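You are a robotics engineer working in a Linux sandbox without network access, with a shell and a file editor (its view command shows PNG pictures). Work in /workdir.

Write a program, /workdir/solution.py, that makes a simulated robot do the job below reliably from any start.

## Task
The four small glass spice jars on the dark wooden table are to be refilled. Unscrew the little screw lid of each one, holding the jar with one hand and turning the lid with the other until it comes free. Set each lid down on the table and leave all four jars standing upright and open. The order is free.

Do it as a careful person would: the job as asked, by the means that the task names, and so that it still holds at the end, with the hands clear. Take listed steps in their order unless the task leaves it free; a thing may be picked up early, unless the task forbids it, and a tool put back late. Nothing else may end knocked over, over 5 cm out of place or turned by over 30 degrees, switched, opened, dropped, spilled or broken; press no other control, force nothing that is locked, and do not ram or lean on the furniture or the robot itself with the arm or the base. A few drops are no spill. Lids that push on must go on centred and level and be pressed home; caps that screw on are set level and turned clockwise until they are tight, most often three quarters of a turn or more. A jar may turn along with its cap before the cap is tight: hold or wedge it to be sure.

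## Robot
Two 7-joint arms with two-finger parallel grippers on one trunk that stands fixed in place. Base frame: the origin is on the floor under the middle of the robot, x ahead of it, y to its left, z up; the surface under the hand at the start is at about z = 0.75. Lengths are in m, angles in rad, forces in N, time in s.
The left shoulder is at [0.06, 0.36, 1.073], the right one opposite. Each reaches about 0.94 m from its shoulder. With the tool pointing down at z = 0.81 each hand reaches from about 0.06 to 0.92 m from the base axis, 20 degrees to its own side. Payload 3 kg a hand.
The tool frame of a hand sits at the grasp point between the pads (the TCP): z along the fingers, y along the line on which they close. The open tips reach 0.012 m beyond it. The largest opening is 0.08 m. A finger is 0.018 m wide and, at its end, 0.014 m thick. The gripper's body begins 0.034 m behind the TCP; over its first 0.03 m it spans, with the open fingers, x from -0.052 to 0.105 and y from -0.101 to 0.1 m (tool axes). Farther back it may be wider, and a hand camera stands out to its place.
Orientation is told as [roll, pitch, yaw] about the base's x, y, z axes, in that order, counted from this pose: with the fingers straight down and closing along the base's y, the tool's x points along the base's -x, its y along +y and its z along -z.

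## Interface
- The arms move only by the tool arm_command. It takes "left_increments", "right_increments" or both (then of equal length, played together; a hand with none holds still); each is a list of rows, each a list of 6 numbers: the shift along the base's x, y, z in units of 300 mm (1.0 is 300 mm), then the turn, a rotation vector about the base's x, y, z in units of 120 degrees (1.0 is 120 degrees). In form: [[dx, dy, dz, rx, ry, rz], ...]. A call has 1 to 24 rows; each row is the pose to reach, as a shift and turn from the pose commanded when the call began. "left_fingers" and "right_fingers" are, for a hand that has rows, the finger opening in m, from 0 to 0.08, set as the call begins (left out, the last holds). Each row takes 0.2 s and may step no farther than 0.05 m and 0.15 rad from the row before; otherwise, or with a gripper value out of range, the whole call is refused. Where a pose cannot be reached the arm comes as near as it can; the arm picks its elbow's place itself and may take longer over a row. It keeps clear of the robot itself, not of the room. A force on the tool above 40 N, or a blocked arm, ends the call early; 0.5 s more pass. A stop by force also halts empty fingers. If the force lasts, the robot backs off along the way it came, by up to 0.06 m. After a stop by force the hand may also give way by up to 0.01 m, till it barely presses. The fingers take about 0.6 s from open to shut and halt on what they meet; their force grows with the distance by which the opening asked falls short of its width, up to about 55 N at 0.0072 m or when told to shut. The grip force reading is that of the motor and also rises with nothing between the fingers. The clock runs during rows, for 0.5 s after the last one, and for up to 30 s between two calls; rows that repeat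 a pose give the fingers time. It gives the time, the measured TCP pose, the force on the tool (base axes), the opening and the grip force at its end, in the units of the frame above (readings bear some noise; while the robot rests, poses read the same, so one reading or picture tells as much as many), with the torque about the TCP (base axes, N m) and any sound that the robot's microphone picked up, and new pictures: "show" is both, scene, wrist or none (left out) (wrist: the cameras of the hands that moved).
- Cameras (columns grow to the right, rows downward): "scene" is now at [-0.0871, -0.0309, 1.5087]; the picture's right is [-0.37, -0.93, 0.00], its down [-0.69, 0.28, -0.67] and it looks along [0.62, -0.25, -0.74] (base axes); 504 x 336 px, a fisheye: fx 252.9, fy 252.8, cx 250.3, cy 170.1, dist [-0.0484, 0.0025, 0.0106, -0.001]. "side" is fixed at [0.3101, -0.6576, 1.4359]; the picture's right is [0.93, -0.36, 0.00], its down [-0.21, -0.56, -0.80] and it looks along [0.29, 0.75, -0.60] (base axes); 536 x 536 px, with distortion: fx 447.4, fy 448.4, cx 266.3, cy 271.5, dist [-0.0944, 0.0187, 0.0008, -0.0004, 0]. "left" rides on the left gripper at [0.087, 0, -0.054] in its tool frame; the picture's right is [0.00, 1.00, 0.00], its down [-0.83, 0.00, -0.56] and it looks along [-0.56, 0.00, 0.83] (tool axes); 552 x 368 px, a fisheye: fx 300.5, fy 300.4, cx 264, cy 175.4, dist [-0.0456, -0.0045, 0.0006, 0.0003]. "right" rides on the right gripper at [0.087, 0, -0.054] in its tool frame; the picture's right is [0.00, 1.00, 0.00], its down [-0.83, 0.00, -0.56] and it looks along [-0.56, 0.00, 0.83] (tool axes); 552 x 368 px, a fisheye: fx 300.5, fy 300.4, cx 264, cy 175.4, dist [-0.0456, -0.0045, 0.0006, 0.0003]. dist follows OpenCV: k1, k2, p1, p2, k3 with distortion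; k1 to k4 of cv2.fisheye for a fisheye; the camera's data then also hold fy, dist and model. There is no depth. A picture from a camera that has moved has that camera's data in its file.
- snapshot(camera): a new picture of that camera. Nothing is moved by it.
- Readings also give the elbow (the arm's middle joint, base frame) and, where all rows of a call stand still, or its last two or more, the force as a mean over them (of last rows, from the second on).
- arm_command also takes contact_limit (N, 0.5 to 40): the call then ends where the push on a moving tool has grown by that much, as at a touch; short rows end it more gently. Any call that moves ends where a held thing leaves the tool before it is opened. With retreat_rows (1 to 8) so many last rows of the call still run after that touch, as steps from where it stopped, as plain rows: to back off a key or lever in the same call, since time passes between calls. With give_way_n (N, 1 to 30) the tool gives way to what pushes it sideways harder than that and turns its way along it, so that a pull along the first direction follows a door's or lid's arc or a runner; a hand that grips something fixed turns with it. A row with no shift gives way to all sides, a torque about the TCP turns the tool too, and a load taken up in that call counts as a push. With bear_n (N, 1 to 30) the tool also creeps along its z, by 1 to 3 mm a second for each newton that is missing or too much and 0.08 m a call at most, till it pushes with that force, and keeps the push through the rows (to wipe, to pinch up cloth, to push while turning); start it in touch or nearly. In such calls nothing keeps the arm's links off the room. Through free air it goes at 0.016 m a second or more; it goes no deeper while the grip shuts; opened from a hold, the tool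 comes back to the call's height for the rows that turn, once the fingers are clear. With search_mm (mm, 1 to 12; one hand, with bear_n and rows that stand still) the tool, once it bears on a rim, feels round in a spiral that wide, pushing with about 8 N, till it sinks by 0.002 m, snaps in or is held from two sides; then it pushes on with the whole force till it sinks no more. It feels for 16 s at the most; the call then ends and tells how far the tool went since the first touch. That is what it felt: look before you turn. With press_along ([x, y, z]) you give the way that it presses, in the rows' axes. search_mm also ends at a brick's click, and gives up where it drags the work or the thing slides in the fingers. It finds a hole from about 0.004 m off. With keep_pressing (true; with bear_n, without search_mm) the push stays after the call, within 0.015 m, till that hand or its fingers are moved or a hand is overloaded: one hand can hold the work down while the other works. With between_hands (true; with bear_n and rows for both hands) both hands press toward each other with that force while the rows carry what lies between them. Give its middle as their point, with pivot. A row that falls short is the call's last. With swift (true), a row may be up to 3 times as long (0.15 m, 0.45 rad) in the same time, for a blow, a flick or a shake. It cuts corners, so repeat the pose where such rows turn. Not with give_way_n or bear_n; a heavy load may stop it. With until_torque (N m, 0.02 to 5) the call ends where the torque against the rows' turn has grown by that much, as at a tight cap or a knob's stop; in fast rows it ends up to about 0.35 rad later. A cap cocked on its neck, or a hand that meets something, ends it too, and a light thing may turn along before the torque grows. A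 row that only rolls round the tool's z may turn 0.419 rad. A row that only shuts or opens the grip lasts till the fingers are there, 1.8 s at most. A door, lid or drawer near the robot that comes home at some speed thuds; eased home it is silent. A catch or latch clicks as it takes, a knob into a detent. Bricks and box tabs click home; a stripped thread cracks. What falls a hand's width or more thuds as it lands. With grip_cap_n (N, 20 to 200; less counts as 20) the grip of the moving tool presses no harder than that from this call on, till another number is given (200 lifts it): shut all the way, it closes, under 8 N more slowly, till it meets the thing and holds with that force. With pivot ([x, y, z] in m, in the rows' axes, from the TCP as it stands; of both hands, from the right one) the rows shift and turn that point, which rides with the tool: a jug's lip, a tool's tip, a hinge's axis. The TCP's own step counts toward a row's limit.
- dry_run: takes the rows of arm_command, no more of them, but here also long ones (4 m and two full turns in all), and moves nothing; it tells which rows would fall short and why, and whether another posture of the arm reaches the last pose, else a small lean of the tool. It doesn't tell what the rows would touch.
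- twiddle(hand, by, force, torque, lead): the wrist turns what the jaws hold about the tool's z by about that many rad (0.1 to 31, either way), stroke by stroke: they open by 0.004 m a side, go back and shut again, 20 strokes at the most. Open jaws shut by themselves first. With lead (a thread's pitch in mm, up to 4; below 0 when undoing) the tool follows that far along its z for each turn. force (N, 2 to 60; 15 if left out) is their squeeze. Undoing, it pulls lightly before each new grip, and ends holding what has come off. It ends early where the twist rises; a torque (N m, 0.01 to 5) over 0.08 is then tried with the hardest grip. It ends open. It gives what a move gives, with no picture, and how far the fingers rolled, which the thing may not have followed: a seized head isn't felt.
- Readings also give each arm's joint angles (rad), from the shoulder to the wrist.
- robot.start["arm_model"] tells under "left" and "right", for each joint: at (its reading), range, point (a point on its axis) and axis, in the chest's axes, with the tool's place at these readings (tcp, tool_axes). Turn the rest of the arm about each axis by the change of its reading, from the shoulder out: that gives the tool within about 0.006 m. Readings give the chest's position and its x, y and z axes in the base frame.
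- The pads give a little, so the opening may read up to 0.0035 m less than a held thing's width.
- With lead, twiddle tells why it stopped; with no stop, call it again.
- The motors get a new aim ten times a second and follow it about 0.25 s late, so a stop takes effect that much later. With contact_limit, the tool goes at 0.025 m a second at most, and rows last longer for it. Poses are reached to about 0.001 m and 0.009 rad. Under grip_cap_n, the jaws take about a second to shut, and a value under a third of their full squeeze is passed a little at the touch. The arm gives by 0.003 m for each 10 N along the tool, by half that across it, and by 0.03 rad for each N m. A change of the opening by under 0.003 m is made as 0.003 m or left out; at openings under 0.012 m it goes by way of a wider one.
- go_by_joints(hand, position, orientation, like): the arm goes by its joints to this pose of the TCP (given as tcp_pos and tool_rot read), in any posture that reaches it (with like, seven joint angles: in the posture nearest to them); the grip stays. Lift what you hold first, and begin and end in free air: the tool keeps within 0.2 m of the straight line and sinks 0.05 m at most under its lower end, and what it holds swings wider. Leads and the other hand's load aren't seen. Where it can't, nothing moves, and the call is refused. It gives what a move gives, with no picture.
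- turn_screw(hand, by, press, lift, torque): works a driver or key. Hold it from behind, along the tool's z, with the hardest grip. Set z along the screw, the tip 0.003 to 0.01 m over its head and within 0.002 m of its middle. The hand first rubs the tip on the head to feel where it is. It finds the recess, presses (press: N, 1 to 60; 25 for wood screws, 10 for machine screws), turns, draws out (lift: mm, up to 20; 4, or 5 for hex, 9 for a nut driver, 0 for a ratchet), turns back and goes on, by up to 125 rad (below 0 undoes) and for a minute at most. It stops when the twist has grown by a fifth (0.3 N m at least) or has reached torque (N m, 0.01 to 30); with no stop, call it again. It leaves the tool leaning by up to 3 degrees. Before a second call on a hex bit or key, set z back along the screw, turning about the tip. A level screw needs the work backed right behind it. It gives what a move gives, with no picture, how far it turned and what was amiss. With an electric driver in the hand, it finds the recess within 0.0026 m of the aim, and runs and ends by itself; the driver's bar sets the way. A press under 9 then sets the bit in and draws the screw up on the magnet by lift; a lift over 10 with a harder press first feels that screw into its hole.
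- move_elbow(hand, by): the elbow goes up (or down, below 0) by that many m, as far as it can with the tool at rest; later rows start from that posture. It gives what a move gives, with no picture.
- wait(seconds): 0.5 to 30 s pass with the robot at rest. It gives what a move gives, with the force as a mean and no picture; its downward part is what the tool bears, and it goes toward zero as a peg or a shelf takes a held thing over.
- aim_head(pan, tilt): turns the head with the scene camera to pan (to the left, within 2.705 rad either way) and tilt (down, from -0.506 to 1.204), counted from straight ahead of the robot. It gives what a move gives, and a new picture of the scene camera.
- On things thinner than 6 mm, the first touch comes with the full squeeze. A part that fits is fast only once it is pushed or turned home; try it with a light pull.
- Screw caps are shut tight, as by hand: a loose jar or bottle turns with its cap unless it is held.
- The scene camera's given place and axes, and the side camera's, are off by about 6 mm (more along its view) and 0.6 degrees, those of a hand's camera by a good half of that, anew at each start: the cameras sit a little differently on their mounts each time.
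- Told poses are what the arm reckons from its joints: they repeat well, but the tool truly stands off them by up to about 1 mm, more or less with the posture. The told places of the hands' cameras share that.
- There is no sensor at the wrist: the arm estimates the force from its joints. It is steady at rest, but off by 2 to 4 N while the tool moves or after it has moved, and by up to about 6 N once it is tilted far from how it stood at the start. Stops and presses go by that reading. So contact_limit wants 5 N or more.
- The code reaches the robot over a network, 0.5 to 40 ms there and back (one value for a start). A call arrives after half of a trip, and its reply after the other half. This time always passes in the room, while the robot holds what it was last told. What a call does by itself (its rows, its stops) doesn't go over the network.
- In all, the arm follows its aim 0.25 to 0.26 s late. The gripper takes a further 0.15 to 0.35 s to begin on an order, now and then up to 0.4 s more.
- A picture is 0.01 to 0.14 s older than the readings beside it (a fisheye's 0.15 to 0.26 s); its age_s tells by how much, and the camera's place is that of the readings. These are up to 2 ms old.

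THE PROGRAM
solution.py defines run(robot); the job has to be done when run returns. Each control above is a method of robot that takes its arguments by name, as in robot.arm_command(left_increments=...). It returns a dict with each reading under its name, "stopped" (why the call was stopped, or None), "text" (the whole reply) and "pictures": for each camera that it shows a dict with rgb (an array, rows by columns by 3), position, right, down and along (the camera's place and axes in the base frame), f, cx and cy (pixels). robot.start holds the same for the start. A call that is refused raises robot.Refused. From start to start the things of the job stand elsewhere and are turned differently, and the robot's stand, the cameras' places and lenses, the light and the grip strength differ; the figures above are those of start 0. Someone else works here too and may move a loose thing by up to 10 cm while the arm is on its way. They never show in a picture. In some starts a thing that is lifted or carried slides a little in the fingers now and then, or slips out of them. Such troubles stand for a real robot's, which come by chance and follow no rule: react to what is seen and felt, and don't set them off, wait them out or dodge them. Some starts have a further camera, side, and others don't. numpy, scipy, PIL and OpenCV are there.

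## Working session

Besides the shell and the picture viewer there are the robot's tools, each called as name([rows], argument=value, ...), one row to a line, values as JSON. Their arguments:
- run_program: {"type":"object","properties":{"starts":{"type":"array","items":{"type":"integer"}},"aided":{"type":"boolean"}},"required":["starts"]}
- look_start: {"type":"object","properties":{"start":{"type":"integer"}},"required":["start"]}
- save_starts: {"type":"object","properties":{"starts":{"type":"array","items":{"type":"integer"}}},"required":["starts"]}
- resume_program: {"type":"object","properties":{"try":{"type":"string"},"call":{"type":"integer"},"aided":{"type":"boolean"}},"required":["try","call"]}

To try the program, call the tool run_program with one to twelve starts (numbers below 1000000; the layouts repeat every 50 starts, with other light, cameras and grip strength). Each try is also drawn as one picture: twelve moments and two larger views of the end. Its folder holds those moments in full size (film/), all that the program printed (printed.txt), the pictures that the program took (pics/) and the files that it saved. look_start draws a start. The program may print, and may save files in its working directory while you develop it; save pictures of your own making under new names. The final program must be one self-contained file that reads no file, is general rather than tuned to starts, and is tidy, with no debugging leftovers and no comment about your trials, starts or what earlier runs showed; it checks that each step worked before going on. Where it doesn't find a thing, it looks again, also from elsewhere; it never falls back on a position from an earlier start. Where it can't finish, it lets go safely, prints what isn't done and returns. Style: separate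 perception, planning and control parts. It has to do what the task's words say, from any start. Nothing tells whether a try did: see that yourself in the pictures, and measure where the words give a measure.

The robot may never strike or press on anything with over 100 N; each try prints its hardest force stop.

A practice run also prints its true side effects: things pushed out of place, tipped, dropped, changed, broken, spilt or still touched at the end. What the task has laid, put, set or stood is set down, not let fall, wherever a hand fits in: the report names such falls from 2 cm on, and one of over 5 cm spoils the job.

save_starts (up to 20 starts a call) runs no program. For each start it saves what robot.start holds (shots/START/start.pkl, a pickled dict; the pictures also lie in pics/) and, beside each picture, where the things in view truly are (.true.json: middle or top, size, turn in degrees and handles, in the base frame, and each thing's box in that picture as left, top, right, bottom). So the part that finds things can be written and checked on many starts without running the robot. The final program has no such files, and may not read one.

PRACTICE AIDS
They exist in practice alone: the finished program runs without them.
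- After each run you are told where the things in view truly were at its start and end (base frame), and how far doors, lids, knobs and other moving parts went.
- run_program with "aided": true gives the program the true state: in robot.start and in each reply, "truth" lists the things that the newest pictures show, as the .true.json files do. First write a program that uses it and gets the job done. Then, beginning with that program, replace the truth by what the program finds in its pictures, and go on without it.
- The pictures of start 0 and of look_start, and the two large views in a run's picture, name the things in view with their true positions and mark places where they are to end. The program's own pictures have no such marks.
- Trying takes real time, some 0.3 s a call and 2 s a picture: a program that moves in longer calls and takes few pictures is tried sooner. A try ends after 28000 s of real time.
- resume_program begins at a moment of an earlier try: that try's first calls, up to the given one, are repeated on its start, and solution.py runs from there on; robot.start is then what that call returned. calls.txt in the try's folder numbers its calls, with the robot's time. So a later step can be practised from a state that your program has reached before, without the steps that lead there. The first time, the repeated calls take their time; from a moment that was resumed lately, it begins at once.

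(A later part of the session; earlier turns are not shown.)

```bash
cd /workdir/dev; cat p6_control.py; cat build.sh; cat dbg.py; cat e6.py
```

```text
# ======================================================================================
# Control
# ======================================================================================

class Trouble(Exception):
    """A step did not go as planned."""


class Body:
    """Moves the robot, keeps its latest readings, and checks that each move arrived."""

    ROW_SHIFT, ROW_TURN, ROWS_PER_CALL = 0.3, np.radians(120.0), 20

    def __init__(self, robot):
        self.robot = robot
        self.state = dict(robot.start)
        self.arms = {hand: Arm(robot.start, hand) for hand in HANDS}
        self.aims = {hand: self.pose(hand) for hand in HANDS}

    def pose(self, hand):
        axes = Rotation.from_euler("xyz", self.state[f"{hand}_tool_rot"]).as_matrix() @ FINGERS_DOWN
        return np.array(self.state[f"{hand}_tcp_pos"], float), axes

    def joints(self, hand):
        return np.array(self.state[f"{hand}_joint angles"], float)

    def width(self, hand):
        return self.state[f"{hand}_gripper_width"]

    def force(self, hand):
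        return np.array(self.state[f"{hand}_force"], float)

    def spheres(self):
        return np.vstack([self.arms[hand].spheres(self.joints(hand), self.width(hand))[0] for hand in HANDS])

    def call(self, control, **arguments):
        try:
            reply = getattr(self.robot, control)(**arguments)
        except self.robot.Refused as refusal:
            raise Trouble(f"{control} was refused: {refusal}") from refusal
        self.state.update(reply)
        return reply

    def settle(self):
        self.call("wait", seconds=0.5)

    def picture(self, camera):
        return self.call("snapshot", camera=camera)["pictures"][camera]

    def move(self, hand, poses, step=0.03, **options):
        """Go straight from pose to pose. Gives the reason if the move was stopped, else None."""
        way = along([self.aims[hand]] + poses, step, 0.13)
        for first in range(0, len(way), self.ROWS_PER_CALL):
            part = way[first:first + self.ROWS_PER_CALL]
            position, axes = self.aims[hand]
            rows = [np.append((p - position) / self.ROW_SHIFT,
                              Rotation.from_matrix(a @ axes.T).as_rotvec() / self.ROW_TURN).tolist() for p, a in part]
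            stopped = self.call("arm_command", **{f"{hand}_increments": rows}, **options)["stopped"]
            self.aims[hand] = self.pose(hand) if stopped else part[-1]
            if stopped:
                return stopped
        return None

    def check_arrival(self, hand, stopped):
        (position, axes), (aim, aim_axes) = self.pose(hand), self.aims[hand]
        if stopped or np.linalg.norm(position - aim) > 0.008 or np.abs(axes - aim_axes).max() > 0.08:
            self.aims[hand] = position, axes
            raise Trouble(f"the {hand} hand did not arrive: {stopped or 'it fell short'}")

    def go(self, hand, poses, step=0.03, **options):
        self.check_arrival(hand, self.move(hand, poses, step, **options))

    def feel_way(self, hand, poses):
        """Go slowly, and give up at a touch."""
        self.go(hand, poses, 0.008, contact_limit=8.0)

    def swing(self, hand, pose, joints):
        """Go to a pose by the joints, into a given posture."""
        orientation = Rotation.from_matrix(pose[1] @ FINGERS_DOWN).as_euler("xyz")
        reply = self.call("go_by_joints", hand=hand, position=pose[0].tolist(), orientation=orientation.tolist(),
                          like=joints.tolist())
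        self.aims[hand] = pose
        self.check_arrival(hand, reply["stopped"])

    def set_fingers(self, hand, opening):
        self.move(hand, [self.aims[hand]], **{f"{hand}_fingers": opening})

    def open(self, hand, opening):
        for _ in range(3):
            if abs(self.width(hand) - opening) < 0.004:
                return
            self.set_fingers(hand, opening)
        raise Trouble(f"the {hand} hand did not open")

    def let_go(self, hand, opening):
        """Ease the grip before opening, so that a light thing that clings to a pad isn't dragged along."""
        if self.width(hand) < opening - 0.009:
            self.open(hand, self.width(hand) + 0.006)
        self.open(hand, opening)

    def holds(self, hand, radius):
        return abs(self.width(hand) - 2 * radius + 0.001) < 0.005

    def grip(self, hand, radius):
        self.set_fingers(hand, 0.0)
        if self.width(hand) > 2 * radius + 0.001:
            self.set_fingers(hand, 0.0)
        if not self.holds(hand, radius):
            raise Trouble(f"the {hand} hand shut to {self.width(hand):.4f} m instead of {2 * radius} m")

    def check_load(self, hand, kind):
        if not self.holds(hand, kind.grip_radius):
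            raise Trouble(f"the {kind.name} slid out of the {hand} hand")

    def lower(self, hand, kind):
        """Lower a load until something bears it. Gives the tool's height then, or None if nothing did."""
        position, axes = self.aims[hand]
        touched = self.move(hand, [(at_height(position, kind.grip_z - 0.014), axes)], 0.002, contact_limit=6.0)
        return self.pose(hand)[0][2] if touched else None

    def set_down(self, hand, kind):
        """Rest a load on the table. Gives how far it has slid down in the fingers."""
        self.check_load(hand, kind)
        height = self.lower(hand, kind)
        self.check_load(hand, kind)
        if height is None or height > kind.grip_z + 0.015:
            raise Trouble(f"the {kind.name} did not meet the table where it should")
        return height - kind.grip_z

    @contextlib.contextmanager
    def carrying(self, hand, kind):
        """If the way is cut short with the load still in the hand, lower the load so that it can be let go."""
        try:
            yield
        except Trouble:
            if self.holds(hand, kind.grip_radius):
                self.lower(hand, kind)
            raise


cd /workdir/dev; cat p[0-9]_*.py $1 > ../solution.py; python3 -c "import ast;ast.parse(open('/workdir/solution.py').read())"; wc -l ../solution.py


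# ---- development logging only ----
import pickle as _pk
_LOG=[]
import builtins as _b
_F=open('trace.txt','w')
def print(*a):
    _b.print(*a,file=_F,flush=True)
    if not(str(a[0]).startswith(' ') or str(a[0])[:4].isupper()): _b.print(*a)
_call=Body.call
def _r(a,n=4): return np.round(np.array(a,float),n).tolist()
def _logged(self,control,**a):
    rep=_call(self,control,**a)
    if control=='snapshot':
        _LOG.append(dict(tag=_TAG[-1],pictures=rep['pictures'],truth=rep.get('truth'),state={k:v for k,v in self.state.items() if k not in('pictures','truth','text')}))
        if rep.get('truth') and a['camera']=='scene': print('    truth',[(t['name'][0],t['centre'],t['tilt']) for t in rep['truth'] if t['name'] in('lid','spice jar')])
        return rep
    if control=='wait': return rep
    h=a.get('hand') or ('left' if 'left_increments' in a else 'right'); s=self.state; o=OTHER[h]
    print(f"    t={s['time']:.1f} {_TAG[-1]} {control[:3]} {h[0]} p={s[h+'_tcp_pos']} F={s[h+'_force']} Tz={s[h+'_ft_torque'][2]} w={s[h+'_gripper_width']} oF={s[o+'_force']} ow={s[o+'_gripper_width']}",rep.get('stopped') or '',[l for l in rep['text'].split('\n') if 'sound' in l or 'hear' in l or 'short' in l] or '')
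    return rep
Body.call=_logged
_TAG=['-']
def _wrap(name,before=None,after=None):
    f=getattr(Job,name)
    def g(self,*a,**k):
        _TAG.append(name)
        if before: print(name.upper(),before(self,*a))
        try: r=f(self,*a,**k)
        finally: _TAG.pop()
        if after: print(name.upper(),after(self,r,*a))
        return r
    setattr(Job,name,g)
_wrap('survey',after=lambda s,r,*a:f"t={s.body.state['time']:.0f} P{_r(s.table.pumpkin[:,:3],2)} "+' '.join(f"{t.kind.name[0].upper()}{_r(t.place,3)}{len(t.track)}:{clarity(t.track):.2f}" for t in s.inventory.things))
_wrap('sight',after=lambda s,r,h,t,*a:f"{h} {t.kind.name} {_r(r.place())} d={_r(1000*(r.place()-t.place),1)} q={r.quality:.2f}")
_wrap('open_jar',before=lambda s,j,p:f"{_r(j.place,3)} holder {p.holder.hand} {p.heading}")
_wrap('transfer',before=lambda s,j,p:f"{p.reach.hand} {j.kind.name} lift {p.lift} {_r(p.route[0],3)} -> {_r(p.route[-1],3)} z-axis {_r(p.reach.poses[0][1][:,2],2)}")
_wrap('lid_lifts',after=lambda s,r,*a:r)
for _n in ('hold_jar','unscrew','lay_lid_down','calibrate','rest','carry'): _wrap(_n)
_run=run
def run(robot):
    try: _run(robot)
    finally:
        _pk.dump(_LOG,open('log.pkl','wb')); _F.close()

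_lay=Job.lay_lid_down; _N=[0]
def _drop(self,hand,reserved):
    _N[0]+=1
    if _N[0]>4: return _lay(self,hand,reserved)
    holder=OTHER[hand]; b=self.body
    room=self.room().beside(b.arms[holder],b.joints(holder),2*JAR_RADIUS)
    way=self.planner.lid_way(hand,b.joints(hand),room,reserved)
    b.go(hand,way[:1],0.008)
    u=way[1][0]-way[0][0]; u/=np.linalg.norm(u)
    if _N[0]==3: b.go(hand,[(way[0][0]+0.025*u,way[0][1])])
    if _N[0]==2: b.go(hand,[(way[0][0]+0.05*u,way[0][1])])
    if _N[0]==1: b.go(hand,way[1:2])
    b.open(hand,0.056)
    raise Trouble('TEST DROP %d'%_N[0])
Job.lay_lid_down=_drop
```

```bash
cd /workdir/dev; cat p4_things.py p5_plan.py
```

```text
@dataclass(eq=False)
class Thing:
    """A jar or a loose lid, with its sightings in the latest survey and what has been done with it."""
    kind: Kind
    place: np.ndarray
    track: list = field(default_factory=list)
    moves: list = field(default_factory=list)
    moved_at: float = 0.0
    lid_in_doubt: bool = False
    set_down: bool = False
    failures: int = 0

    @property
    def home(self):
        """Where it stood before the robot first moved it."""
        return self.moves[0].route[0] if self.moves else self.place

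    def is_away(self):
        return self.kind is not LID and distance(self.place, self.home) > IN_PLACE

    def lid_may_sit_askew(self):
        return self.kind is SHUT_JAR and self.lid_in_doubt

    def likeness(self, seen):
        """How much speaks for a thing that was seen being this one; it may have been moved in the meantime."""
        if seen.kind is not self.kind and not (self.lid_in_doubt and seen.kind is not LID):
            return 0.0
        return max(min(clarity(seen.track), 1.0) - 0.2 - np.sqrt(min(distance(self.place, seen.place), 0.2)), 0.0)

    def __str__(self):
        return f"the {self.kind.name} at x = {self.place[0]:.2f}, y = {self.place[1]:.2f}"


class Inventory:
    """The jars and the loose lids, followed from survey to survey."""

    def __init__(self):
        self.things = []

    def of(self, *kinds):
        return [thing for thing in self.things if thing.kind in kinds]

    def missing(self, kind):
        """How many jars, or how many lids of open jars, have not been found so far."""
        if kind is LID:
            return max(len(self.of(OPEN_JAR)) - len(self.of(LID)), 0)
        return JAR_COUNT - len(self.of(SHUT_JAR, OPEN_JAR))

    def all_seen(self):
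        return not self.missing(SHUT_JAR) and not self.missing(LID) and all(thing.track for thing in self.things)

    def update(self, tracks, calibration):
        kinds = {kind.top: kind for kind in (SHUT_JAR, OPEN_JAR, LID)}
        found = [Thing(kinds[track[0].top], calibration.locate(track), track) for track in tracks]
        likeness = np.array([[thing.likeness(seen) for seen in found] for thing in self.things], ndmin=2)
        matches = {self.things[i]: found[j] for i, j in zip(*optimize.linear_sum_assignment(-likeness))
                   if likeness[i, j] > 0}
        for thing in self.things:
            seen = matches.get(thing, Thing(thing.kind, thing.place))
            thing.kind, thing.track = seen.kind, seen.track
            if distance(seen.place, thing.place) > 0.015:
                thing.place, thing.failures = seen.place, 0
            elif not thing.lid_may_sit_askew():
                thing.place = seen.place
        for kind in (SHUT_JAR, LID):
            new = [seen for seen in found if seen.kind is kind and seen not in matches.values()]
            self.things += [seen for seen in new if clarity(seen.track) > 0.5][:self.missing(kind)]


# ======================================================================================
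# Planning
# ======================================================================================

HOVER_Z = TABLE_Z + 0.25
HOLD_Z = TABLE_Z + 0.063
HOLD_OPENING = 0.07
HOLD_STANDOFF = 0.035
LID_OPENING = 0.056
LID_CARRY_Z = JAR_TOP + 0.033
LOW_LIFT, LIFT_OVER_LIDS, LIFT_OVER_JARS = 0.007, 0.032, 0.125
STROKE = 80.0
NO_SPHERES = np.empty((0, 4))


def padded(spheres):
    """Spheres with a safety margin: a small one on the hand, a larger one on the arm's links."""
    radii = spheres[..., 3:]
    return np.concatenate([spheres[..., :3], radii + np.maximum(0.35 * (radii - 0.015), 0.002)], axis=-1)


def shifted_to(spheres, places, lift=0.0):
    """Copies (place, sphere, xyzr) of spheres, shifted from the origin to each of the places."""
    return spheres + np.pad(at_height(places, lift), ((0, 0), (0, 1)))[:, None]


def gaps_between(spheres, others):
    a, b = spheres[..., :3], others[..., :3]
    squares = (a ** 2).sum(-1)[..., None] + (b ** 2).sum(-1)[..., None, :] - 2 * a @ np.swapaxes(b, -1, -2)
    return np.sqrt(np.abs(squares)) - spheres[..., 3:] - others[..., None, :, 3]


def gaps_to_posts(spheres, posts):
    """Gaps (..., sphere, post) to upright cylinders (x, y, radius, top) that stand on the table."""
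    aside = distance(spheres[..., None, :], posts) - posts[:, 2]
    above = spheres[..., 2:3] - posts[:, 3]
    return np.hypot(aside.clip(0), above.clip(0)) - spheres[..., 3:]


def as_posts(places, top):
    return np.array([[x, y, JAR_RADIUS + 0.006, top + 0.004] for x, y in places]).reshape(-1, 4)


@dataclass
class Room:
    """Everything that an arm has to keep clear of."""
    table: Table
    jars: list
    lids: list
    robot: np.ndarray

    HALF_WIDTH = 0.68
    HEAD_MAST = np.array([[-0.12, 0.0, 0.1, 1.7]])

    def without(self, place):
        return replace(self, jars=[xy for xy in self.jars if xy is not place],
                       lids=[xy for xy in self.lids if xy is not place])

    def beside(self, arm, joints, opening=FULL_OPENING):
        return replace(self, robot=padded(arm.spheres(joints, opening)[0]))

    def clearance(self, spheres):
        """The least gap between each set of spheres and the things on the table."""
        spheres = padded(spheres)
        posts = np.vstack([as_posts(self.jars, JAR_TOP), as_posts(self.lids, LAID_LID_TOP),
                           self.table.pumpkin + [0, 0, 0.012, 0.01], self.HEAD_MAST])
        from_crates = self.table.from_crates[self.table.grid.index(spheres)] - 0.015
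        to_crates = np.hypot(from_crates.clip(0), (spheres[..., 2] - CRATE_TOP).clip(0)) - spheres[..., 3]
        return np.minimum(gaps_to_posts(spheres, posts).min(-1), to_crates).min(-1)

    def admits(self, arm, joints, opening=FULL_OPENING):
        """Whether all these postures keep off the things, the table, the walls and the robot itself."""
        spheres = arm.spheres(joints, opening)
        moving = padded(spheres[:, Arm.MOVING])
        return bool((moving[..., 2] - moving[..., 3]).min() > TABLE_Z
                    and (np.abs(moving[..., 1]) + moving[..., 3]).max() < self.HALF_WIDTH
                    and self.clearance(spheres[:, Arm.MOVING]).min() > 0
                    and gaps_between(moving, self.robot).min(initial=1.0) > 0
                    and gaps_between(spheres[:, Arm.WRIST_AND_HAND], spheres[:, Arm.UPPER_ARM]).min() > 0.03)

    def has_room(self, places, from_edge, from_things):
        """Whether places lie on the bare table with so much room around them."""
        free = self.table.may_carry(places, from_edge, from_things)
        for xy in self.jars + self.lids:
            free &= distance(places, xy) > JAR_RADIUS + from_things
        return free

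    def spots(self, spacing, from_edge, from_things):
        places = Grid(*WORK_AREA, spacing).points.reshape(-1, 2)
        return places[self.has_room(places, from_edge, from_things)]

    def nearness_to_edge(self, places, within):
        return (within - self.table.from_edge[self.table.grid.index(places)]).clip(0)


@dataclass
class Reach:
    """One arm's way: by its joints to the first pose, and from there straight from pose to pose."""
    hand: str
    poses: list
    postures: np.ndarray


@dataclass
class Opening:
    """How one jar is opened where it stands, the room that this takes, and the room that its lid must leave."""
    heading: float
    holder: Reach
    turner: Reach
    swept: np.ndarray
    reserved: np.ndarray


@dataclass
class Transfer:
    """How a jar or a loose lid is taken by its top and set down at the end of a route."""
    route: list
    lift: float
    reach: Reach
    swept: np.ndarray


def hold_poses(xy, heading):
    """Above, before and around the jar's body, with the hand level and its camera up."""
    axes = attitude(heading, 88.0, 180.0)
    back = -direction(heading)
    return [(at_height(xy, z) + offset * back, axes)
            for z, offset in ((HOVER_Z, HOLD_STANDOFF), (HOLD_Z, HOLD_STANDOFF), (HOLD_Z, 0.002))]


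def turn_poses(xy, heading):
    """High and close above the lid, and on it as a stroke begins and ends, leaning away from the holder."""
    begin, end = (attitude(heading + 180.0 + sweep, 18.0) for sweep in (-STROKE / 2, STROKE / 2))
    grip = at_height(xy, JAR_TOP - 0.003)
    away = direction(heading)
    return [(at_height(xy, HOVER_Z) + 0.04 * away, begin), (grip + 0.05 * UP + 0.015 * away, begin),
            (grip, begin), (grip, end)]


def shortest_routes(grid, cost, start):
    """For each cell that can be reached from a place, the cell before it on the cheapest route."""
    first = tuple(int(i) for i in grid.index(start))
    before, frontier = {}, [(0.0, first, None)]
    steps = [(i, j, np.hypot(i, j)) for i in (-1, 0, 1) for j in (-1, 0, 1) if i or j]
    while frontier:
        spent, cell, source = heapq.heappop(frontier)
        if cell in before:
            continue
        before[cell] = source
        for i, j, length in steps:
            near = (cell[0] + i, cell[1] + j)
            inside = 0 <= near[0] < grid.shape[0] and 0 <= near[1] < grid.shape[1]
            if inside and near not in before and np.isfinite(cost[near]):
                heapq.heappush(frontier, (spent + length * cost[near], near, cell))
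    return before


class Passage:
    """The routes between the things that are open to a hand with its load, from where it takes the load."""

    RANGE = 0.6
    LOAD_FOOT = np.column_stack([at_height((JAR_RADIUS - 0.003) * ring(8), TABLE_Z + 0.004), np.full(8, 0.004)])

    def __init__(self, thing, axes, lift, room):
        self.start, self.axes, self.lift, self.room = thing.place, axes, lift, room
        self.shape = np.vstack([place_hand(thing.kind.grip_z * UP, axes, LID_OPENING), self.LOAD_FOOT])

    def gaps(self, places, lift=0.0):
        return self.room.clearance(shifted_to(self.shape, places, lift))

    def _map(self):
        grid = Grid.around(self.start, self.RANGE, 0.01)
        over_table = self.room.table.may_carry(grid.points, 0.01, -0.01)
        gaps = np.full(grid.shape, -1.0)
        gaps[over_table] = self.gaps(grid.points[over_table], self.lift)
        passable = gaps >= np.clip(gaps[grid.index(self.start)], -0.02, 0.002)
        cost = 1 + 400 * (0.025 - gaps).clip(0) + 400 * self.room.nearness_to_edge(grid.points, 0.06)
        return grid, shortest_routes(grid, np.where(passable, cost, np.inf), self.start)

    def route(self, target):
        """The places on the way to a target, or None."""
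        grid, before = self._map
        cells = [tuple(int(i) for i in grid.index(target))]
        if distance(target, self.start) > self.RANGE or cells[0] not in before:
            return None
        while before[cells[-1]]:
            cells.append(before[cells[-1]])
        return [self.start] + [grid.points[cell] for cell in cells[-3:0:-2]] + [target]


def in_the_way(places, top, reserved):
    """Whether a thing at each of these places would stand where the arms or their loads have to go later."""
    return gaps_to_posts(reserved, as_posts(places, top)).min(0, initial=1.0) < 0.01


def lid_place_cost(places, start, room, reserved):
    return (distance(places, start) + 2 * room.nearness_to_edge(places, 0.12)
            + 0.5 * in_the_way(places, LAID_LID_TOP, reserved))


class Planner:
    """Finds ways for the arms from their resting postures."""

    def __init__(self, arms, resting):
        self.arms, self.resting = arms, resting

    @staticmethod
    def awkwardness(xy):
        """How far places lie outside the patch where both arms work with ease."""
        return np.linalg.norm((np.abs(xy - np.array([0.52, 0.0])) - [0.08, 0.17]).clip(0), axis=-1)

    def with_other_at_rest(self, room, hand):
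        return room.beside(self.arms[OTHER[hand]], self.resting[OTHER[hand]])

    def can_take_pose(self, hand, position, axes):
        arm = self.arms[hand]
        return bool((arm.margin(arm.postures(position, axes, samples=48)) > 0.15).any())

    def can_swing(self, hand, start, end, room):
        return room.admits(self.arms[hand], np.linspace(start, end, 24))

    def can_follow(self, hand, joints, poses, room):
        """Whether the arm can go on from a posture straight through the poses, and from there back to rest."""
        arm = self.arms[hand]
        (position,), (axes,) = arm.tool(joints)
        (path,), (keeps_up,) = arm.follow(joints, along([(position, axes)] + poses))
        return bool(keeps_up and arm.margin(path).min() > 0.1 and room.admits(arm, path, LID_OPENING)
                    and self.can_swing(hand, path[-1], self.resting[hand], room))

    def reach(self, hand, poses, room, opening):
        """The most natural posture from which the arm follows the poses, or None."""
        arm = self.arms[hand]
        starts = arm.postures(*poses[0], samples=48)
        starts = starts[arm.margin(starts) > 0.15]
        if not len(starts):
            return None
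        paths, keeps_up = arm.follow(starts, poses[:1] + along(poses))
        margins = arm.margin(paths).min(1)
        effort = np.linalg.norm(starts - self.resting[hand], axis=1) - 3 * np.minimum(margins, 0.5)
        for k in np.argsort(effort):
            if (keeps_up[k] and margins[k] > 0.15 and room.admits(arm, paths[k], opening)
                    and self.can_swing(hand, self.resting[hand], starts[k], room)):
                return Reach(hand, poses, paths[k])
        return None

    def swept(self, reach, opening):
        """The low spheres that an arm passes through on its way."""
        spheres = self.arms[reach.hand].spheres(reach.postures, opening)[:, Arm.MOVING].reshape(-1, 4)
        return padded(spheres[spheres[:, 2] - spheres[:, 3] < JAR_TOP + 0.03])

    def openings(self, jar, room):
        """Ways to open a jar where it stands, the best first."""
        around = room.without(jar)
        choices = []
        for heading in np.arange(-150.0, 151.0, 10.0):
            hands = [place_hand(*pose, HOLD_OPENING) for pose in hold_poses(jar, heading)[1:]]
            hands += [place_hand(*pose, LID_OPENING) for pose in along(turn_poses(jar, heading)[1:])]
            gap = around.clearance(np.vstack(hands))
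            for hand in HANDS:
                if gap > 0 and -SIDE[hand] * heading >= -30:
                    awkward = abs(heading + 75 * SIDE[hand]) / 90 - SIDE[hand] * jar[1]
                    choices.append((awkward - 40 * min(gap, 0.025), hand, heading))
        for _, hand, heading in sorted(choices):
            holder = self.reach(hand, hold_poses(jar, heading), self.with_other_at_rest(around, hand), HOLD_OPENING)
            if holder is None:
                continue
            held = around.beside(self.arms[hand], holder.postures[-1], 2 * JAR_RADIUS)
            turner = self.reach(OTHER[hand], turn_poses(jar, heading), held, LID_OPENING)
            if turner and self.lid_way(turner.hand, turner.postures[-1], replace(held, jars=room.jars), NO_SPHERES):
                swept = np.vstack([self.swept(holder, FULL_OPENING), self.swept(turner, FULL_OPENING)])
                yield Opening(heading, holder, turner, swept, NO_SPHERES)

    def lid_way(self, hand, joints, room, reserved):
        """Poses that take a freed lid up, across and down to a nearby place on the table, or None."""
        (start,), (axes,) = self.arms[hand].tool(joints)
        places = room.spots(0.02, 0.05, 0.045)
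        places = places[distance(places, start) < 0.35]
        cost = lid_place_cost(places, start, room, reserved)
        choices = []
        for sweep in (0.0, -0.7, -1.4, 0.7):
            turned = turn(2, sweep) @ axes
            hands = shifted_to(place_hand(LAID_LID_TOP * UP, turned, LID_OPENING), places)
            free = (room.clearance(hands) > 0.006) & (gaps_between(hands, room.robot).min((1, 2), initial=1.0) > 0.01)
            choices += [(cost[k] + 0.02 * abs(sweep), k, turned, free) for k in np.flatnonzero(free)]
        for _, k, turned, untried in sorted(choices, key=lambda choice: choice[0]):
            if untried[k]:
                untried &= distance(places, places[k]) > 0.03
                poses = [(at_height(start, LID_CARRY_Z), axes)]
                poses += [(at_height(places[k], z), turned) for z in (LID_CARRY_Z, LAID_LID_TOP + 0.012, HOVER_Z)]
                if self.can_take_pose(hand, *poses[2]) and self.can_follow(hand, joints, poses, room):
                    return poses[:3]
        return None

    def transfers(self, thing, room, lift, targets, costs, suits=lambda target: True):
        """Ways to take a thing from above and carry it to a target that suits, the best first; one for each grip."""
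        around, grip_z = room.without(thing.place), thing.kind.grip_z
        grip = at_height(thing.place, grip_z)
        choices = []
        for heading, lean in itertools.product(np.arange(-180.0, 180.0, 20.0), (0.0, 20.0, -20.0, 35.0)):
            passage = Passage(thing, attitude(heading, lean), lift, around)
            gap = around.clearance(place_hand(grip, passage.axes, LID_OPENING))
            for hand in HANDS:
                if gap > 0 and self.can_take_pose(hand, grip, passage.axes):
                    gaps = passage.gaps(targets)
                    awkward = abs(heading) / 120 + abs(lean) / 50 + 2 * distance(grip, self.arms[hand].shoulder)
                    total = costs + awkward - 60 * min(gap, 0.02) - 40 * np.minimum(gaps, 0.02)
                    choices += [(total[k], hand, passage, targets[k]) for k in np.flatnonzero(gaps > 0.001)]
        tries_left = {(hand, passage): 4 for _, hand, passage, _ in choices}
        for _, hand, passage, target in sorted(choices, key=lambda choice: choice[0]):
            if not tries_left[hand, passage] or not self.can_take_pose(hand, at_height(target, grip_z), passage.axes):
                continue
            route = suits(tuple(target)) and passage.route(target)
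            if route:
                ends = [[at_height(xy, z) for z in (HOVER_Z, grip_z + LOW_LIFT)] for xy in (grip, target)]
                way = ends[0] + [at_height(xy, grip_z + lift) for xy in route] + ends[1][::-1]
                reach = self.reach(hand, [(position, passage.axes) for position in way],
                                   self.with_other_at_rest(around, hand), 2 * LID_RADIUS)
                tries_left[hand, passage] = 0 if reach else tries_left[hand, passage] - 1
                if reach:
                    swept = np.vstack([self.swept(reach, LID_OPENING), *shifted_to(passage.LOAD_FOOT, route)])
                    yield Transfer(route, lift, reach, swept)

    def ways_into_the_clear(self, jar, room, lift, reserved):
        """Ways to move a jar to where it can be opened without hindering the others; best so near that it may stay."""
        around = room.without(jar.place)
        nearby = jar.home + 0.03 * ring(12)
        places = np.vstack([nearby[around.has_room(nearby, 0.045, 0.035)], around.spots(0.04, 0.07, 0.07)])
        places = places[distance(places, jar.place) > 0.02]
        cost = (distance(places, jar.place) + 3 * self.awkwardness(places) + in_the_way(places, JAR_TOP, reserved)
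                + 0.4 * (distance(places, jar.home) > IN_PLACE))

        @functools.cache
        def can_be_opened(target):
            tried = target + np.vstack([[0.0, 0.0], 0.008 * ring(3)])
            return all(any(self.openings(xy, replace(around, jars=around.jars + [xy]))) for xy in tried)

        return self.transfers(jar, room, lift, places, 5 * cost, can_be_opened)

    def ways_home(self, jar, room, lift, reserved):
        """Ways to put a jar back where it stood, or as near to there as is safe."""
        places = Grid.around(jar.home, 0.028, 0.007).points.reshape(-1, 2)
        places = places[(distance(places, jar.home) < 0.03) & room.table.may_carry(places, 0.025)]
        cost = (distance(places, jar.home) + 2 * room.nearness_to_edge(places, 0.045)
                + 0.01 * in_the_way(places, JAR_TOP, reserved))
        return self.transfers(jar, room, lift, places, 30 * cost)

    def ways_aside(self, lid, room, lift, reserved):
        """Ways to take up a loose lid and set it down out of the way."""
        places = room.without(lid.place).spots(0.02, 0.05, 0.045)
        return self.transfers(lid, room, lift, places, 5 * lid_place_cost(places, lid.place, room, reserved))

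    def steps(self, things, room):
        """What can be done now, as (thing, plan), the most pressing first.

        Fallen lids are cleared up first. Jars are moved before any is opened, and put back after all are open,
        the last one first. For a thing on which a plan has failed, another is chosen.
        """
        def choose(plans, thing):
            return [None, *itertools.islice(plans, 2 * thing.failures + 1)][-1]

        def reserved_by_others(thing):
            ahead = [plan.swept for jar, plan in openings.items() if plan and jar is not thing]
            back = [move.swept for jar in away if jar is not thing or jar.kind is SHUT_JAR for move in jar.moves]
            return np.vstack([NO_SPHERES] + ahead + back)

        def moves(loads, ways, lifts):
            for lift, thing in itertools.product(lifts, loads):
                plan = choose(ways(thing, room, lift, reserved_by_others(thing)), thing)
                if plan:
                    yield thing, plan

        shut = sorted((thing for thing in things if thing.kind is SHUT_JAR), key=lambda t: -self.awkwardness(t.place))
        away = sorted((thing for thing in things if thing.is_away()), key=lambda thing: -thing.moved_at)
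        fallen = [thing for thing in things if thing.kind is LID and not thing.set_down]
        openings = {jar: choose(self.openings(jar.place, room), jar) for jar in shut if jar.failures < 2}
        hemmed_in = [jar for jar in shut if not openings.get(jar)]
        yield from moves(fallen, self.ways_aside, [LOW_LIFT, LIFT_OVER_LIDS])
        yield from moves(hemmed_in, self.ways_into_the_clear, [LOW_LIFT])
        for jar, plan in openings.items():
            if plan:
                yield jar, replace(plan, reserved=reserved_by_others(jar))
        yield from moves(hemmed_in, self.ways_into_the_clear, [LIFT_OVER_LIDS, LIFT_OVER_JARS])
        returning = [jar for jar in away if jar.kind is OPEN_JAR]
        yield from moves(returning, self.ways_home, [LOW_LIFT])
        hindering = [thing for thing in things if thing.kind is LID and not thing.moves
                     and in_the_way([thing.place], LAID_LID_TOP, reserved_by_others(thing)).any()]
        yield from moves(hindering, self.ways_aside, [LOW_LIFT])
        yield from moves(returning, self.ways_home, [LIFT_OVER_LIDS, LIFT_OVER_JARS])
```

```bash
cd /workdir/dev; cat p1_view.py p2_lids.py p3_table.py
```

```text
# ======================================================================================
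# Perception
# ======================================================================================

class View:
    """A picture with its camera, and with the pixels that the robot covers."""

    def __init__(self, camera, picture, robot_spheres, mount_error=None):
        self.camera = camera
        self.picture = picture
        self.told_position = np.array(picture["position"], float)
        told_axes = np.array([picture["right"], picture["down"], picture["along"]], float)
        self.told_axes = Rotation.from_matrix(told_axes).as_matrix()
        self.correct(np.zeros(6) if mount_error is None else mount_error)
        self.rgb = np.asarray(picture["rgb"], np.float32)
        self.uncovered = self._uncovered(robot_spheres)

    def correct(self, mount_error):
        """Apply the camera's mounting error: a shift and a turn in its own axes."""
        self.position = self.told_position + mount_error[:3] @ self.told_axes
        self.axes = Rotation.from_rotvec(mount_error[3:]).as_matrix() @ self.told_axes

    def project(self, points):
        x, y, z = np.moveaxis((points - self.position) @ self.axes.T, -1, 0)
        radius = np.hypot(x, y) + 1e-12
        angle = np.minimum(np.arctan2(radius, z), 1.4)
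        k = self.picture.get("dist", (0, 0, 0, 0))
        scale = angle * np.polyval([k[3], k[2], k[1], k[0], 1.0], angle ** 2) / radius
        return np.stack([self.picture["cx"] + self.picture["f"] * x * scale,
                         self.picture["cy"] + self.picture.get("fy", self.picture["f"]) * y * scale], axis=-1)

    def sample(self, image, pixels):
        flat = pixels.reshape(-1, pixels.shape[-2], 2).astype(np.float32)
        values = cv2.remap(image, flat[..., 0], flat[..., 1], cv2.INTER_LINEAR)
        return values.reshape(pixels.shape[:-1] + image.shape[2:])

    def sees(self, points):
        return self.sample(self.uncovered, self.project(np.atleast_2d(points))) > 0.99

    def paint_spheres(self, image, spheres, value, extra_pixels=0):
        offsets = spheres[:, :3] - self.position
        ranges = np.linalg.norm(offsets, axis=1)
        ahead = (offsets @ self.axes[2] > 0.3 * ranges) & (ranges > 1.3 * spheres[:, 3])
        for sphere, reach in zip(spheres[ahead], ranges[ahead]):
            radius = 1.1 * self.picture["f"] * np.arcsin(sphere[3] / reach) + extra_pixels
            cv2.circle(image, tuple(int(v) for v in self.project(sphere[:3])), int(radius), value, -1)

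    def _uncovered(self, robot_spheres):
        rows, columns = np.indices(self.rgb.shape[:2])
        off_axis = np.hypot(columns - self.picture["cx"], rows - self.picture["cy"]) / self.picture["f"]
        uncovered = (off_axis < 0.95).astype(np.float32)
        self.paint_spheres(uncovered, robot_spheres, 0.0, extra_pixels=4)
        return uncovered

    def tints(self, blur):
        """Brightness, redness, and the yellowness that the table's wood lacks; all logarithmic."""
        red, green, blue = np.moveaxis(np.log(cv2.GaussianBlur(self.rgb, (0, 0), blur) + 8.0), -1, 0)
        return red, red - green, green - blue - 0.6 * (red - green)

    def lid_likeness(self, blur, colour_cap=np.inf):
        """Lids are brighter and yellower than whatever lies around them."""
        brightness, redness, yellowness = self.tints(blur)
        return brightness + np.minimum(0.35 * redness + 0.9 * yellowness, colour_cap)

    def spice_likeness(self):
        """Spices are brighter, redder or yellower than the wood that shows around them."""
        brightness, redness, yellowness = self.tints(0.7)
        return brightness + 0.6 * redness + 0.4 * yellowness


class Grid:
    """Square cells over a rectangle of the base frame's x and y."""

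    def __init__(self, low, high, cell):
        self.low, self.cell = np.array(low, float), cell
        axes = [np.arange(a, b, cell) for a, b in zip(low, high)]
        self.points = np.stack(np.meshgrid(*axes, indexing="ij"), axis=-1)
        self.shape = self.points.shape[:2]

    @classmethod
    def around(cls, xy, reach, cell):
        return cls(np.asarray(xy)[:2] - reach, np.asarray(xy)[:2] + reach + cell / 2, cell)

    def index(self, xy):
        cells = np.rint((np.asarray(xy)[..., :2] - self.low) / self.cell).astype(int)
        return tuple(np.moveaxis(np.clip(cells, 0, np.subtract(self.shape, 1)), -1, 0))

    def peaks(self, score, least, apart):
        """The local maxima of a score as (score, xy), the best first."""
        highest = ndimage.maximum_filter(score, 2 * int(apart / self.cell) + 1)
        cells = np.argwhere((score == highest) & (score > least))
        return sorted(((score[i, j], self.points[i, j]) for i, j in cells), key=lambda peak: -peak[0])


WORK_AREA = (0.2, -0.6), (1.05, 0.75)


def ring(count):
    angles = np.arange(count) * 2 * np.pi / count
    return np.column_stack([np.cos(angles), np.sin(angles)])


def disc_scores(view, grid, top):
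    """For each cell, how well the lid or the spice at that height stands out on all sides; -1 if unseen."""
    plane = view.project(at_height(grid.points, top))
    if top == SPICE_TOP:
        upper = lower = view.sample(view.spice_likeness(), plane)
    else:
        upper = view.sample(view.lid_likeness(0.7, colour_cap=0.6), plane)
        lower = view.sample(view.lid_likeness(0.7), view.project(at_height(grid.points, top - LID_HEIGHT)))
    away = grid.points - view.position[:2]
    pixel = np.hypot(np.linalg.norm(away, axis=-1), view.position[2] - top).mean() / view.picture["f"]
    gap = float(np.clip(1.8 * pixel, 0.0035, 0.007))

    def shifted(image, offset):
        matrix = np.float32([[1, 0, offset[1] / grid.cell], [0, 1, offset[0] / grid.cell]])
        return cv2.warpAffine(image, matrix, image.shape[::-1], flags=cv2.INTER_LINEAR | cv2.WARP_INVERSE_MAP,
                              borderMode=cv2.BORDER_REPLICATE)

    contrasts = []
    for outward in ring(16):
        inner, outer = outward * (LID_RADIUS - gap), outward * (LID_RADIUS + gap)
        top_edge = np.minimum(shifted(upper, inner), shifted(upper, 0.4 * inner)) - shifted(upper, outer)
        bottom_edge = shifted(lower, inner) - shifted(lower, outer)
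        contrasts.append(np.tanh(np.where(away @ outward > 0, top_edge, bottom_edge)))
    score = np.sort(contrasts, axis=0)[2:10].mean(0)
    seen = ndimage.minimum_filter(view.sample(view.uncovered, plane), int(2 * LID_RADIUS / grid.cell)) > 0.99
    return np.where(seen, score, -1.0)


def wall_scores(view, grid):
    """For each cell, how much of the sides and the foot of a jar standing there shows as an edge."""
    tints = np.dstack(view.tints(0.8)) * np.float32([1.0, 2.5, 2.5])
    away = grid.points - view.position[:2]
    grazing = np.arccos(np.clip(-JAR_RADIUS / np.linalg.norm(away, axis=-1, keepdims=True).clip(1e-6), -1, 1))
    share = np.concatenate([np.zeros(8), np.linspace(0, 1, 10)[1:-1], np.ones(8)])
    angles = np.arctan2(away[..., 1:], away[..., :1]) + grazing + share * 2 * (np.pi - grazing)
    outward = np.stack([np.cos(angles), np.sin(angles), np.zeros_like(angles)], axis=-1)
    side = np.linspace(TABLE_Z + 0.01, SPICE_TOP, 8)
    axis = at_height(grid.points, 0.0)[:, :, None] + np.outer([*side, *[TABLE_Z + 0.003] * 8, *side], UP)
    inside, outside = (view.sample(tints, view.project(axis + radius * outward))
                       for radius in (JAR_RADIUS - 0.0025, JAR_RADIUS + 0.0005))
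    seen = view.sees(axis + (JAR_RADIUS + 0.002) * outward) & view.sees(axis + (JAR_RADIUS - 0.004) * outward)
    return (seen * np.tanh(np.linalg.norm(inside - outside, axis=-1) / 0.4)).sum(-1) / seen.sum(-1).clip(12)


def rim_scores(view, grid):
    """For each cell, how well the thin speckled ring of an open jar's rim shows there."""
    rims = at_height(grid.points, RIM_TOP)
    per_mm = 0.001 * view.picture["f"] / np.linalg.norm(rims - view.position, axis=-1).mean()
    brightness = view.tints(0.6)[0]
    detail = cv2.GaussianBlur(np.abs(brightness - cv2.GaussianBlur(brightness, (0, 0), per_mm)), (0, 0), per_mm / 2)
    inside, on, outside = (view.sample(detail, view.project(rims[:, :, None] + at_height(radius * ring(32), 0.0)))
                           for radius in NECK_RADIUS + np.array([-0.006, -0.001, 0.004]))
    return np.sort(np.tanh((on - (inside + outside) / 2) / 0.05), axis=-1)[..., :24].mean(-1)


def fit_jar(views, xy, reach):
    """The place within reach of a guess where a jar's outline best meets the edges, and how well."""
    grid = Grid.around(xy, reach, 0.001)
    score = np.mean([wall_scores(view, grid) for view in views], axis=0)
    best = np.argmax(score - 0.05 * (distance(grid.points, xy) / reach) ** 2)
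    return grid.points.reshape(-1, 2)[best], float(score.flat[best])


def lid_outline(view, centre):
    """Points on the outline of a lid whose top has this centre: their pixels and outward normals."""
    away = centre[:2] - view.position[:2]
    start = np.arctan2(away[1], away[0])
    grazing = np.arccos(np.clip(-LID_RADIUS / max(np.linalg.norm(away), 1e-6), -1, 1))
    far = np.linspace(-grazing, grazing, 26)[1:-1]
    near = np.linspace(grazing, 2 * np.pi - grazing, 12)[1:-1]
    sides = np.repeat([-grazing, grazing], 4)
    angles = start + np.concatenate([far, near, sides])
    depths = np.concatenate([np.full(len(far), 0.0008), np.full(len(near), LID_HEIGHT),
                             np.tile(np.linspace(0.003, LID_HEIGHT - 0.002, 4), 2)])
    outward = np.column_stack([np.cos(angles), np.sin(angles), np.zeros(len(angles))])
    points = centre + LID_RADIUS * outward - np.outer(depths, UP)
    tangents = np.cross(UP, outward)
    tangents[-len(sides):] = UP
    pixels = view.project(points)
    normals = (view.project(points + 1e-4 * tangents) - pixels)[:, ::-1] * [1, -1]
    normals /= np.linalg.norm(normals, axis=1, keepdims=True) + 1e-12
    normals *= np.sign((normals * (view.project(points + 1e-4 * outward) - pixels)).sum(1))[:, None]
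    return points - centre, pixels, normals


def fit_lid(view, xy, top):
    """Fit a lid's outline to the edges near it. Gives the centre of its top and the share of edges met."""
    likeness = view.lid_likeness(0.6)
    centre = at_height(xy, top)
    per_mm = 0.001 * view.picture["f"] / np.linalg.norm(centre - view.position)
    for search_mm in (4.0, 2.5, 1.5, 1.5):
        offsets, pixels, normals = lid_outline(view, centre)
        reach = max(search_mm * per_mm, 2.0)
        steps = np.linspace(-reach, reach, 41)
        probes = pixels[:, None] + steps[:, None] * normals[:, None]
        drop = view.sample(likeness, probes - normals[:, None]) - view.sample(likeness, probes + normals[:, None])
        drop = ndimage.gaussian_filter1d(drop, 0.4 / (steps[1] - steps[0]), axis=1, mode="nearest")
        best = drop.argmax(1)
        weights = np.clip(drop.max(1) / 0.25, 0, 1) * (best > 0) * (best < len(steps) - 1)
        edges = pixels + steps[best, None] * normals
        tolerance = max(0.5, 0.4 * per_mm)

        def misses(point):
            return ((view.project(point + offsets) - edges) * normals).sum(1) / tolerance

        def residuals(point):
            return np.append(weights * misses(point), (point[2] - top) / 0.003)

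        centre = optimize.least_squares(residuals, centre, loss="soft_l1", x_scale=0.001).x
    return centre, float(np.mean((weights > 0.3) & (np.abs(misses(centre)) < 2)))


@dataclass(eq=False)
class Sighting:
    """The centre of a lid's top, or of the spice in an open jar, as one picture shows it."""
    view: View
    ray: np.ndarray
    top: float
    quality: float

    @classmethod
    def through(cls, view, point, top, quality):
        return cls(view, view.axes @ (point - view.position) / np.linalg.norm(point - view.position), top, quality)

    def place(self, top=None):
        """Where the thing is, or where it would be with its top at another height."""
        ray = self.ray @ self.view.axes
        return (self.view.position + ray * ((top or self.top) - self.view.position[2]) / ray[2])[:2]

    def miss(self, xy):
        """The angle, as a small vector, by which the ray passes the thing if it is at that place."""
        toward = self.view.axes @ (at_height(xy, self.top) - self.view.position)
        return toward / np.linalg.norm(toward) - self.ray


def sight_lids(view, top, grid, allowed):
    """The lids with their tops at that height that a view shows in the allowed cells, the clearest first."""
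    score = np.where(allowed, disc_scores(view, grid, top), -1.0)
    found = []
    for contrast, xy in grid.peaks(score, 0.1, 0.009)[:12]:
        centre, support = fit_lid(view, xy, top)
        from_above = view.position[2] - centre[2] > 0.4 * np.linalg.norm(centre - view.position)
        if support > 0.6 and abs(centre[2] - top) < 0.03 and from_above:
            found.append(Sighting.through(view, centre, top, contrast * support ** 2))
    distinct = []
    for sighting in sorted(found, key=lambda s: -s.quality):
        if all(distance(sighting.place(), other.place()) > 2 * LID_RADIUS for other in distinct):
            distinct.append(sighting)
    return distinct


def group_sightings(sightings, tolerance):
    """Sightings from different views, grouped by the lid that they show."""
    groups = []
    for sighting in sorted(sightings, key=lambda s: -s.quality):
        open_groups = [group for group in groups if all(s.view is not sighting.view for s in group)]
        gaps = [distance(np.mean([s.place() for s in group], axis=0), sighting.place()) for group in open_groups]
        if gaps and min(gaps) < tolerance:
            open_groups[int(np.argmin(gaps))].append(sighting)
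        else:
            groups.append([sighting])
    return groups


def sight_open_jars(views, grid, allowed):
    """Groups of sightings of the spice that shows from above in upright open jars."""
    scores = np.array([disc_scores(view, grid, SPICE_TOP) for view in views]).clip(0)
    groups = []
    for _, xy in grid.peaks(allowed * (scores.sum(0) - scores.max(0)), 0.08, 0.015)[:12]:
        witnesses = [(view, score[grid.index(xy)]) for view, score in zip(views, scores) if score[grid.index(xy)] > 0]
        xy, fit = fit_jar([view for view, _ in witnesses], xy, 0.006)
        if fit > 0.2:
            groups.append([Sighting.through(view, at_height(xy, SPICE_TOP), SPICE_TOP, score)
                           for view, score in witnesses])
    return groups


def clarity(track):
    return sum(sorted(sighting.quality for sighting in track)[-3:])


def find_things(views, table, tolerance):
    """Shut jars, open jars and loose lids, each as its sightings. Where two claim a sighting, the clearer has it."""
    grid = Grid(*WORK_AREA, 0.003)
    allowed = table.may_carry(grid.points, -0.01, -0.01)
    groups = sight_open_jars(views, grid, allowed)
    for top in (JAR_TOP, LAID_LID_TOP):
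        groups += group_sightings([s for view in views for s in sight_lids(view, top, grid, allowed)], tolerance)
    tracks = []
    for group in sorted(groups, key=clarity, reverse=True):
        claimed = [s for track in tracks for s in track]
        own = [s for s in group if not any(s.view is c.view and distance(s.place(), c.place(s.top)) < LID_RADIUS
                                           for c in claimed)]
        if len(own) > 1 and clarity(own) > 0.3 and all(distance(own[0].place(), t[0].place()) > 0.03 for t in tracks):
            tracks.append(own)
    return tracks


def sight_again(view, top, xy, tolerance):
    """The sighting of a thing in a view from close by, or None if it is not at its place."""
    if top == SPICE_TOP:
        grid = Grid.around(xy, 0.03, 0.001)
        peaks = grid.peaks(rim_scores(view, grid) + 0.5 * wall_scores(view, grid), 0.45, 0.03)
        sightings = [Sighting.through(view, at_height(place, top), top, score) for score, place in peaks]
    else:
        grid = Grid.around(xy, 0.06, 0.0015)
        sightings = [sighting for reach in (0.002, 0.03)
                     for sighting in sight_lids(view, top, grid, distance(grid.points, xy) < reach)]
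    best = max(sightings, key=lambda sighting: sighting.quality, default=None)
    return best if best and distance(best.place(), xy) < tolerance else None


class Calibration:
    """How the cameras sit on their mounts, learnt from lids that were seen at rest from several poses."""

    HAND_SPREAD = np.array([0.002, 0.002, 0.003, 0.004, 0.004, 0.004])
    RAY_NOISE = 0.0015

    def __init__(self):
        self.errors = {camera: np.zeros(6) for camera in HANDS + ("scene",)}
        self.spread = np.array([self.HAND_SPREAD, self.HAND_SPREAD, 2 * self.HAND_SPREAD])
        self.tracks = []

    def tolerance(self):
        """How far apart two cameras may place the same thing."""
        return 0.02 if self.tracks else 0.04

    def misses(self, track, xy):
        weights = [1 / np.hypot(self.RAY_NOISE, 0.0005 / np.linalg.norm(at_height(xy, s.top) - s.view.position))
                   for s in track]
        return np.concatenate([weight * s.miss(xy) for weight, s in zip(weights, track)])

    def locate(self, track):
        """The place that best explains the sightings of one lid."""
        return optimize.least_squares(lambda xy: self.misses(track, xy), track[-1].place(),
                                      loss="soft_l1", x_scale=0.001).x

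    def learn(self, tracks):
        """Adjust the mounting errors and the lids' places together, over these tracks and the earlier ones."""
        self.tracks = tracks = self.tracks + tracks
        views = {sighting.view for track in tracks for sighting in track}

        def residuals(unknowns):
            self.errors = dict(zip(self.errors, unknowns[:18].reshape(3, 6) * self.spread))
            for view in views:
                view.correct(self.errors[view.camera])
            places = unknowns[18:].reshape(-1, 2) / 1000
            return np.concatenate([unknowns[:18]] + [self.misses(*pair) for pair in zip(tracks, places)])

        guess = [(np.array(list(self.errors.values())) / self.spread).ravel()]
        guess += [1000 * track[-1].place() for track in tracks]
        residuals(optimize.least_squares(residuals, np.concatenate(guess), loss="soft_l1", f_scale=2.0, max_nfev=12).x)


class Table:
    """The table's outline and the fixed things on it: the crates, and the tall pumpkin."""

    IN_FRONT = np.array([0.56, 0.03])

    def __init__(self, views):
        self.grid = Grid((0.1, -0.75), (1.25, 0.9), 0.005)
        self.from_edge = self._outline(views)
        self.pumpkin = self._pumpkin(next(view for view in views if view.camera == "scene"))
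        self.from_crates = self._crates(views)

    def _tints_from_above(self, view, z):
        """The tints on a level plane, counted from those of the wood, and what is seen of the plane."""
        pixels = view.project(at_height(self.grid.points, z))
        seen = view.sample(view.uncovered, pixels) > 0.99
        middle = seen & (np.abs(self.grid.points - self.IN_FRONT) < [0.15, 0.22]).all(-1)
        tints = [ndimage.gaussian_filter(view.sample(tint, pixels), 0.8) for tint in view.tints(0.8)]
        return [tint - np.median(tint[middle if middle.any() else seen]) for tint in tints] + [seen]

    def _outline(self, views):
        """Fit the front and side edges of the wood. Gives each cell's distance inward from them."""
        votes, voters = 0.0, 1e-6
        for view in views:
            brightness, redness, _, seen = self._tints_from_above(view, TABLE_Z)
            votes = votes + seen * np.clip((redness + 0.2 * brightness + 0.17) / 0.06, -1, 1)
            voters = voters + seen
        wood = votes / voters

        def edge(offsets, band):
            bins = np.rint(offsets[band] / self.grid.cell).astype(int)
            values, bins = wood[band][bins >= 0], bins[bins >= 0]
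            profile = np.bincount(bins, values) / np.maximum(np.bincount(bins), 20)
            step = -ndimage.gaussian_filter1d(profile, 2.0, order=1)
            first = np.argmax((step > 0.6 * step.max()) & (step == ndimage.maximum_filter1d(step, 9)))
            return step[first], first * self.grid.cell

        fits = []
        for angle in np.radians(np.arange(-25, 25.1, 0.5)):
            ahead, aside = np.moveaxis((self.grid.points - self.IN_FRONT) @ turn(2, angle)[:2, :2], -1, 0)
            a, front = edge(-ahead, np.abs(aside) < 0.25)
            (b, right), (c, left) = (edge(sign * aside, np.abs(ahead - 0.05) < 0.16) for sign in (-1, 1))
            fits.append((a + b + c, np.minimum.reduce([ahead + front, aside + right, left - aside])))
        return max(fits, key=lambda fit: fit[0])[1]

    def _pumpkin(self, scene):
        """The pumpkin as an upright cylinder (x, y, radius, top), from its outline at half its height."""
        _, redness, yellowness, seen = self._tints_from_above(scene, TABLE_Z + 0.075)
        orange = np.minimum(redness, yellowness).clip(0, 0.3) * (seen & (self.from_edge > -0.03))
        orange = ndimage.gaussian_filter(orange, 0.04 / self.grid.cell)
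        from_core = distance(self.grid.points, self.grid.points.reshape(-1, 2)[orange.argmax()])
        coloured = ndimage.binary_closing((yellowness > 0.13) & (from_core < 0.17), iterations=2)
        depth = ndimage.distance_transform_edt(ndimage.binary_fill_holes(coloured)) * self.grid.cell
        if orange.max() < 0.1 or depth.max() < 0.06:
            return np.empty((0, 4))
        return np.array([[*self.grid.points[depth > 0.7 * depth.max()].mean(0), depth.max() + 0.005, PUMPKIN_TOP]])

    def _crates(self, views):
        """Each cell's distance from the broad patches where no view shows bare wood."""
        taken = self.from_edge > 0.01
        for view in views:
            _, redness, yellowness, seen = self._tints_from_above(view, TABLE_Z)
            bare = seen & (yellowness < 0.085) & (yellowness > -0.12) & (redness < 0.3) & (redness > -0.17)
            taken &= ~ndimage.binary_opening(bare, iterations=2)
        for x, y, radius, _ in self.pumpkin:
            taken &= distance(self.grid.points, [x, y]) > radius + 0.01
        disc = np.hypot(*np.mgrid[-8:9, -8:9]) <= 8.3
        broad = ndimage.binary_dilation(ndimage.binary_opening(taken, disc), iterations=4) & taken
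        if not broad.any():
            return np.ones(self.grid.shape)
        return ndimage.distance_transform_edt(~broad) * self.grid.cell

    def follow_pumpkin(self, scene):
        """Take up the pumpkin's new place if it has been moved."""
        pumpkin = self._pumpkin(scene)
        if len(pumpkin) and (distance(pumpkin, self.pumpkin) > 0.025).all():
            self.pumpkin = pumpkin

    def may_carry(self, xy, from_edge=0.0, from_things=0.005):
        """Whether places lie on the bare table, so far from its edges and from the fixed things."""
        cells = self.grid.index(xy)
        free = (self.from_edge[cells] > from_edge) & (self.from_crates[cells] > from_things)
        for x, y, radius, _ in self.pumpkin:
            free &= distance(xy, [x, y]) > radius + from_things
        return free
```

```bash
cd /workdir; ls; ls -d */ | head; grep -h -i "40 N\|above" -r --include=trace.txt . | cut -c1-400 | head; cat dev/ed.py
```

```text
dev
pics
runs
shots
solution.py
start0
dev/
pics/
runs/
shots/
start0/
    t=199.7 unscrew arm r p=[0.4386, -0.3605, 0.8504] F=[-0.5, -1.4, -1.4] Tz=-0.12 w=0.0483 oF=[7.3, 3.1, -3.3] ow=0.0421 stopped in row 1 (right hand): the force on the tool passed its limit at 40 N (the readings are from after the stop); the commanded pose is now the measured one 
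    t=205.4 lid_lifts arm l p=[0.4016, 0.1801, 0.8512] F=[0.7, 1.2, 1.0] Tz=0.12 w=0.0383 oF=[0.7, 0.0, 0.4] ow=0.0413 stopped in row 1 (left hand): the force on the tool passed its limit at 40 N (the readings are from after the stop); the commanded pose is now the measured one 
Looking again, because the left hand did not arrive: stopped in row 1 (left hand): the force on the tool passed its limit at 40 N (the readings are from after the stop); the commanded pose is now the measured one.
def sub(f,*pairs):
    s=open(f).read()
    for a,b in pairs:
        assert s.count(a)==1,(f,a,s.count(a)); s=s.replace(a,b)
    open(f,'w').write(s)
```

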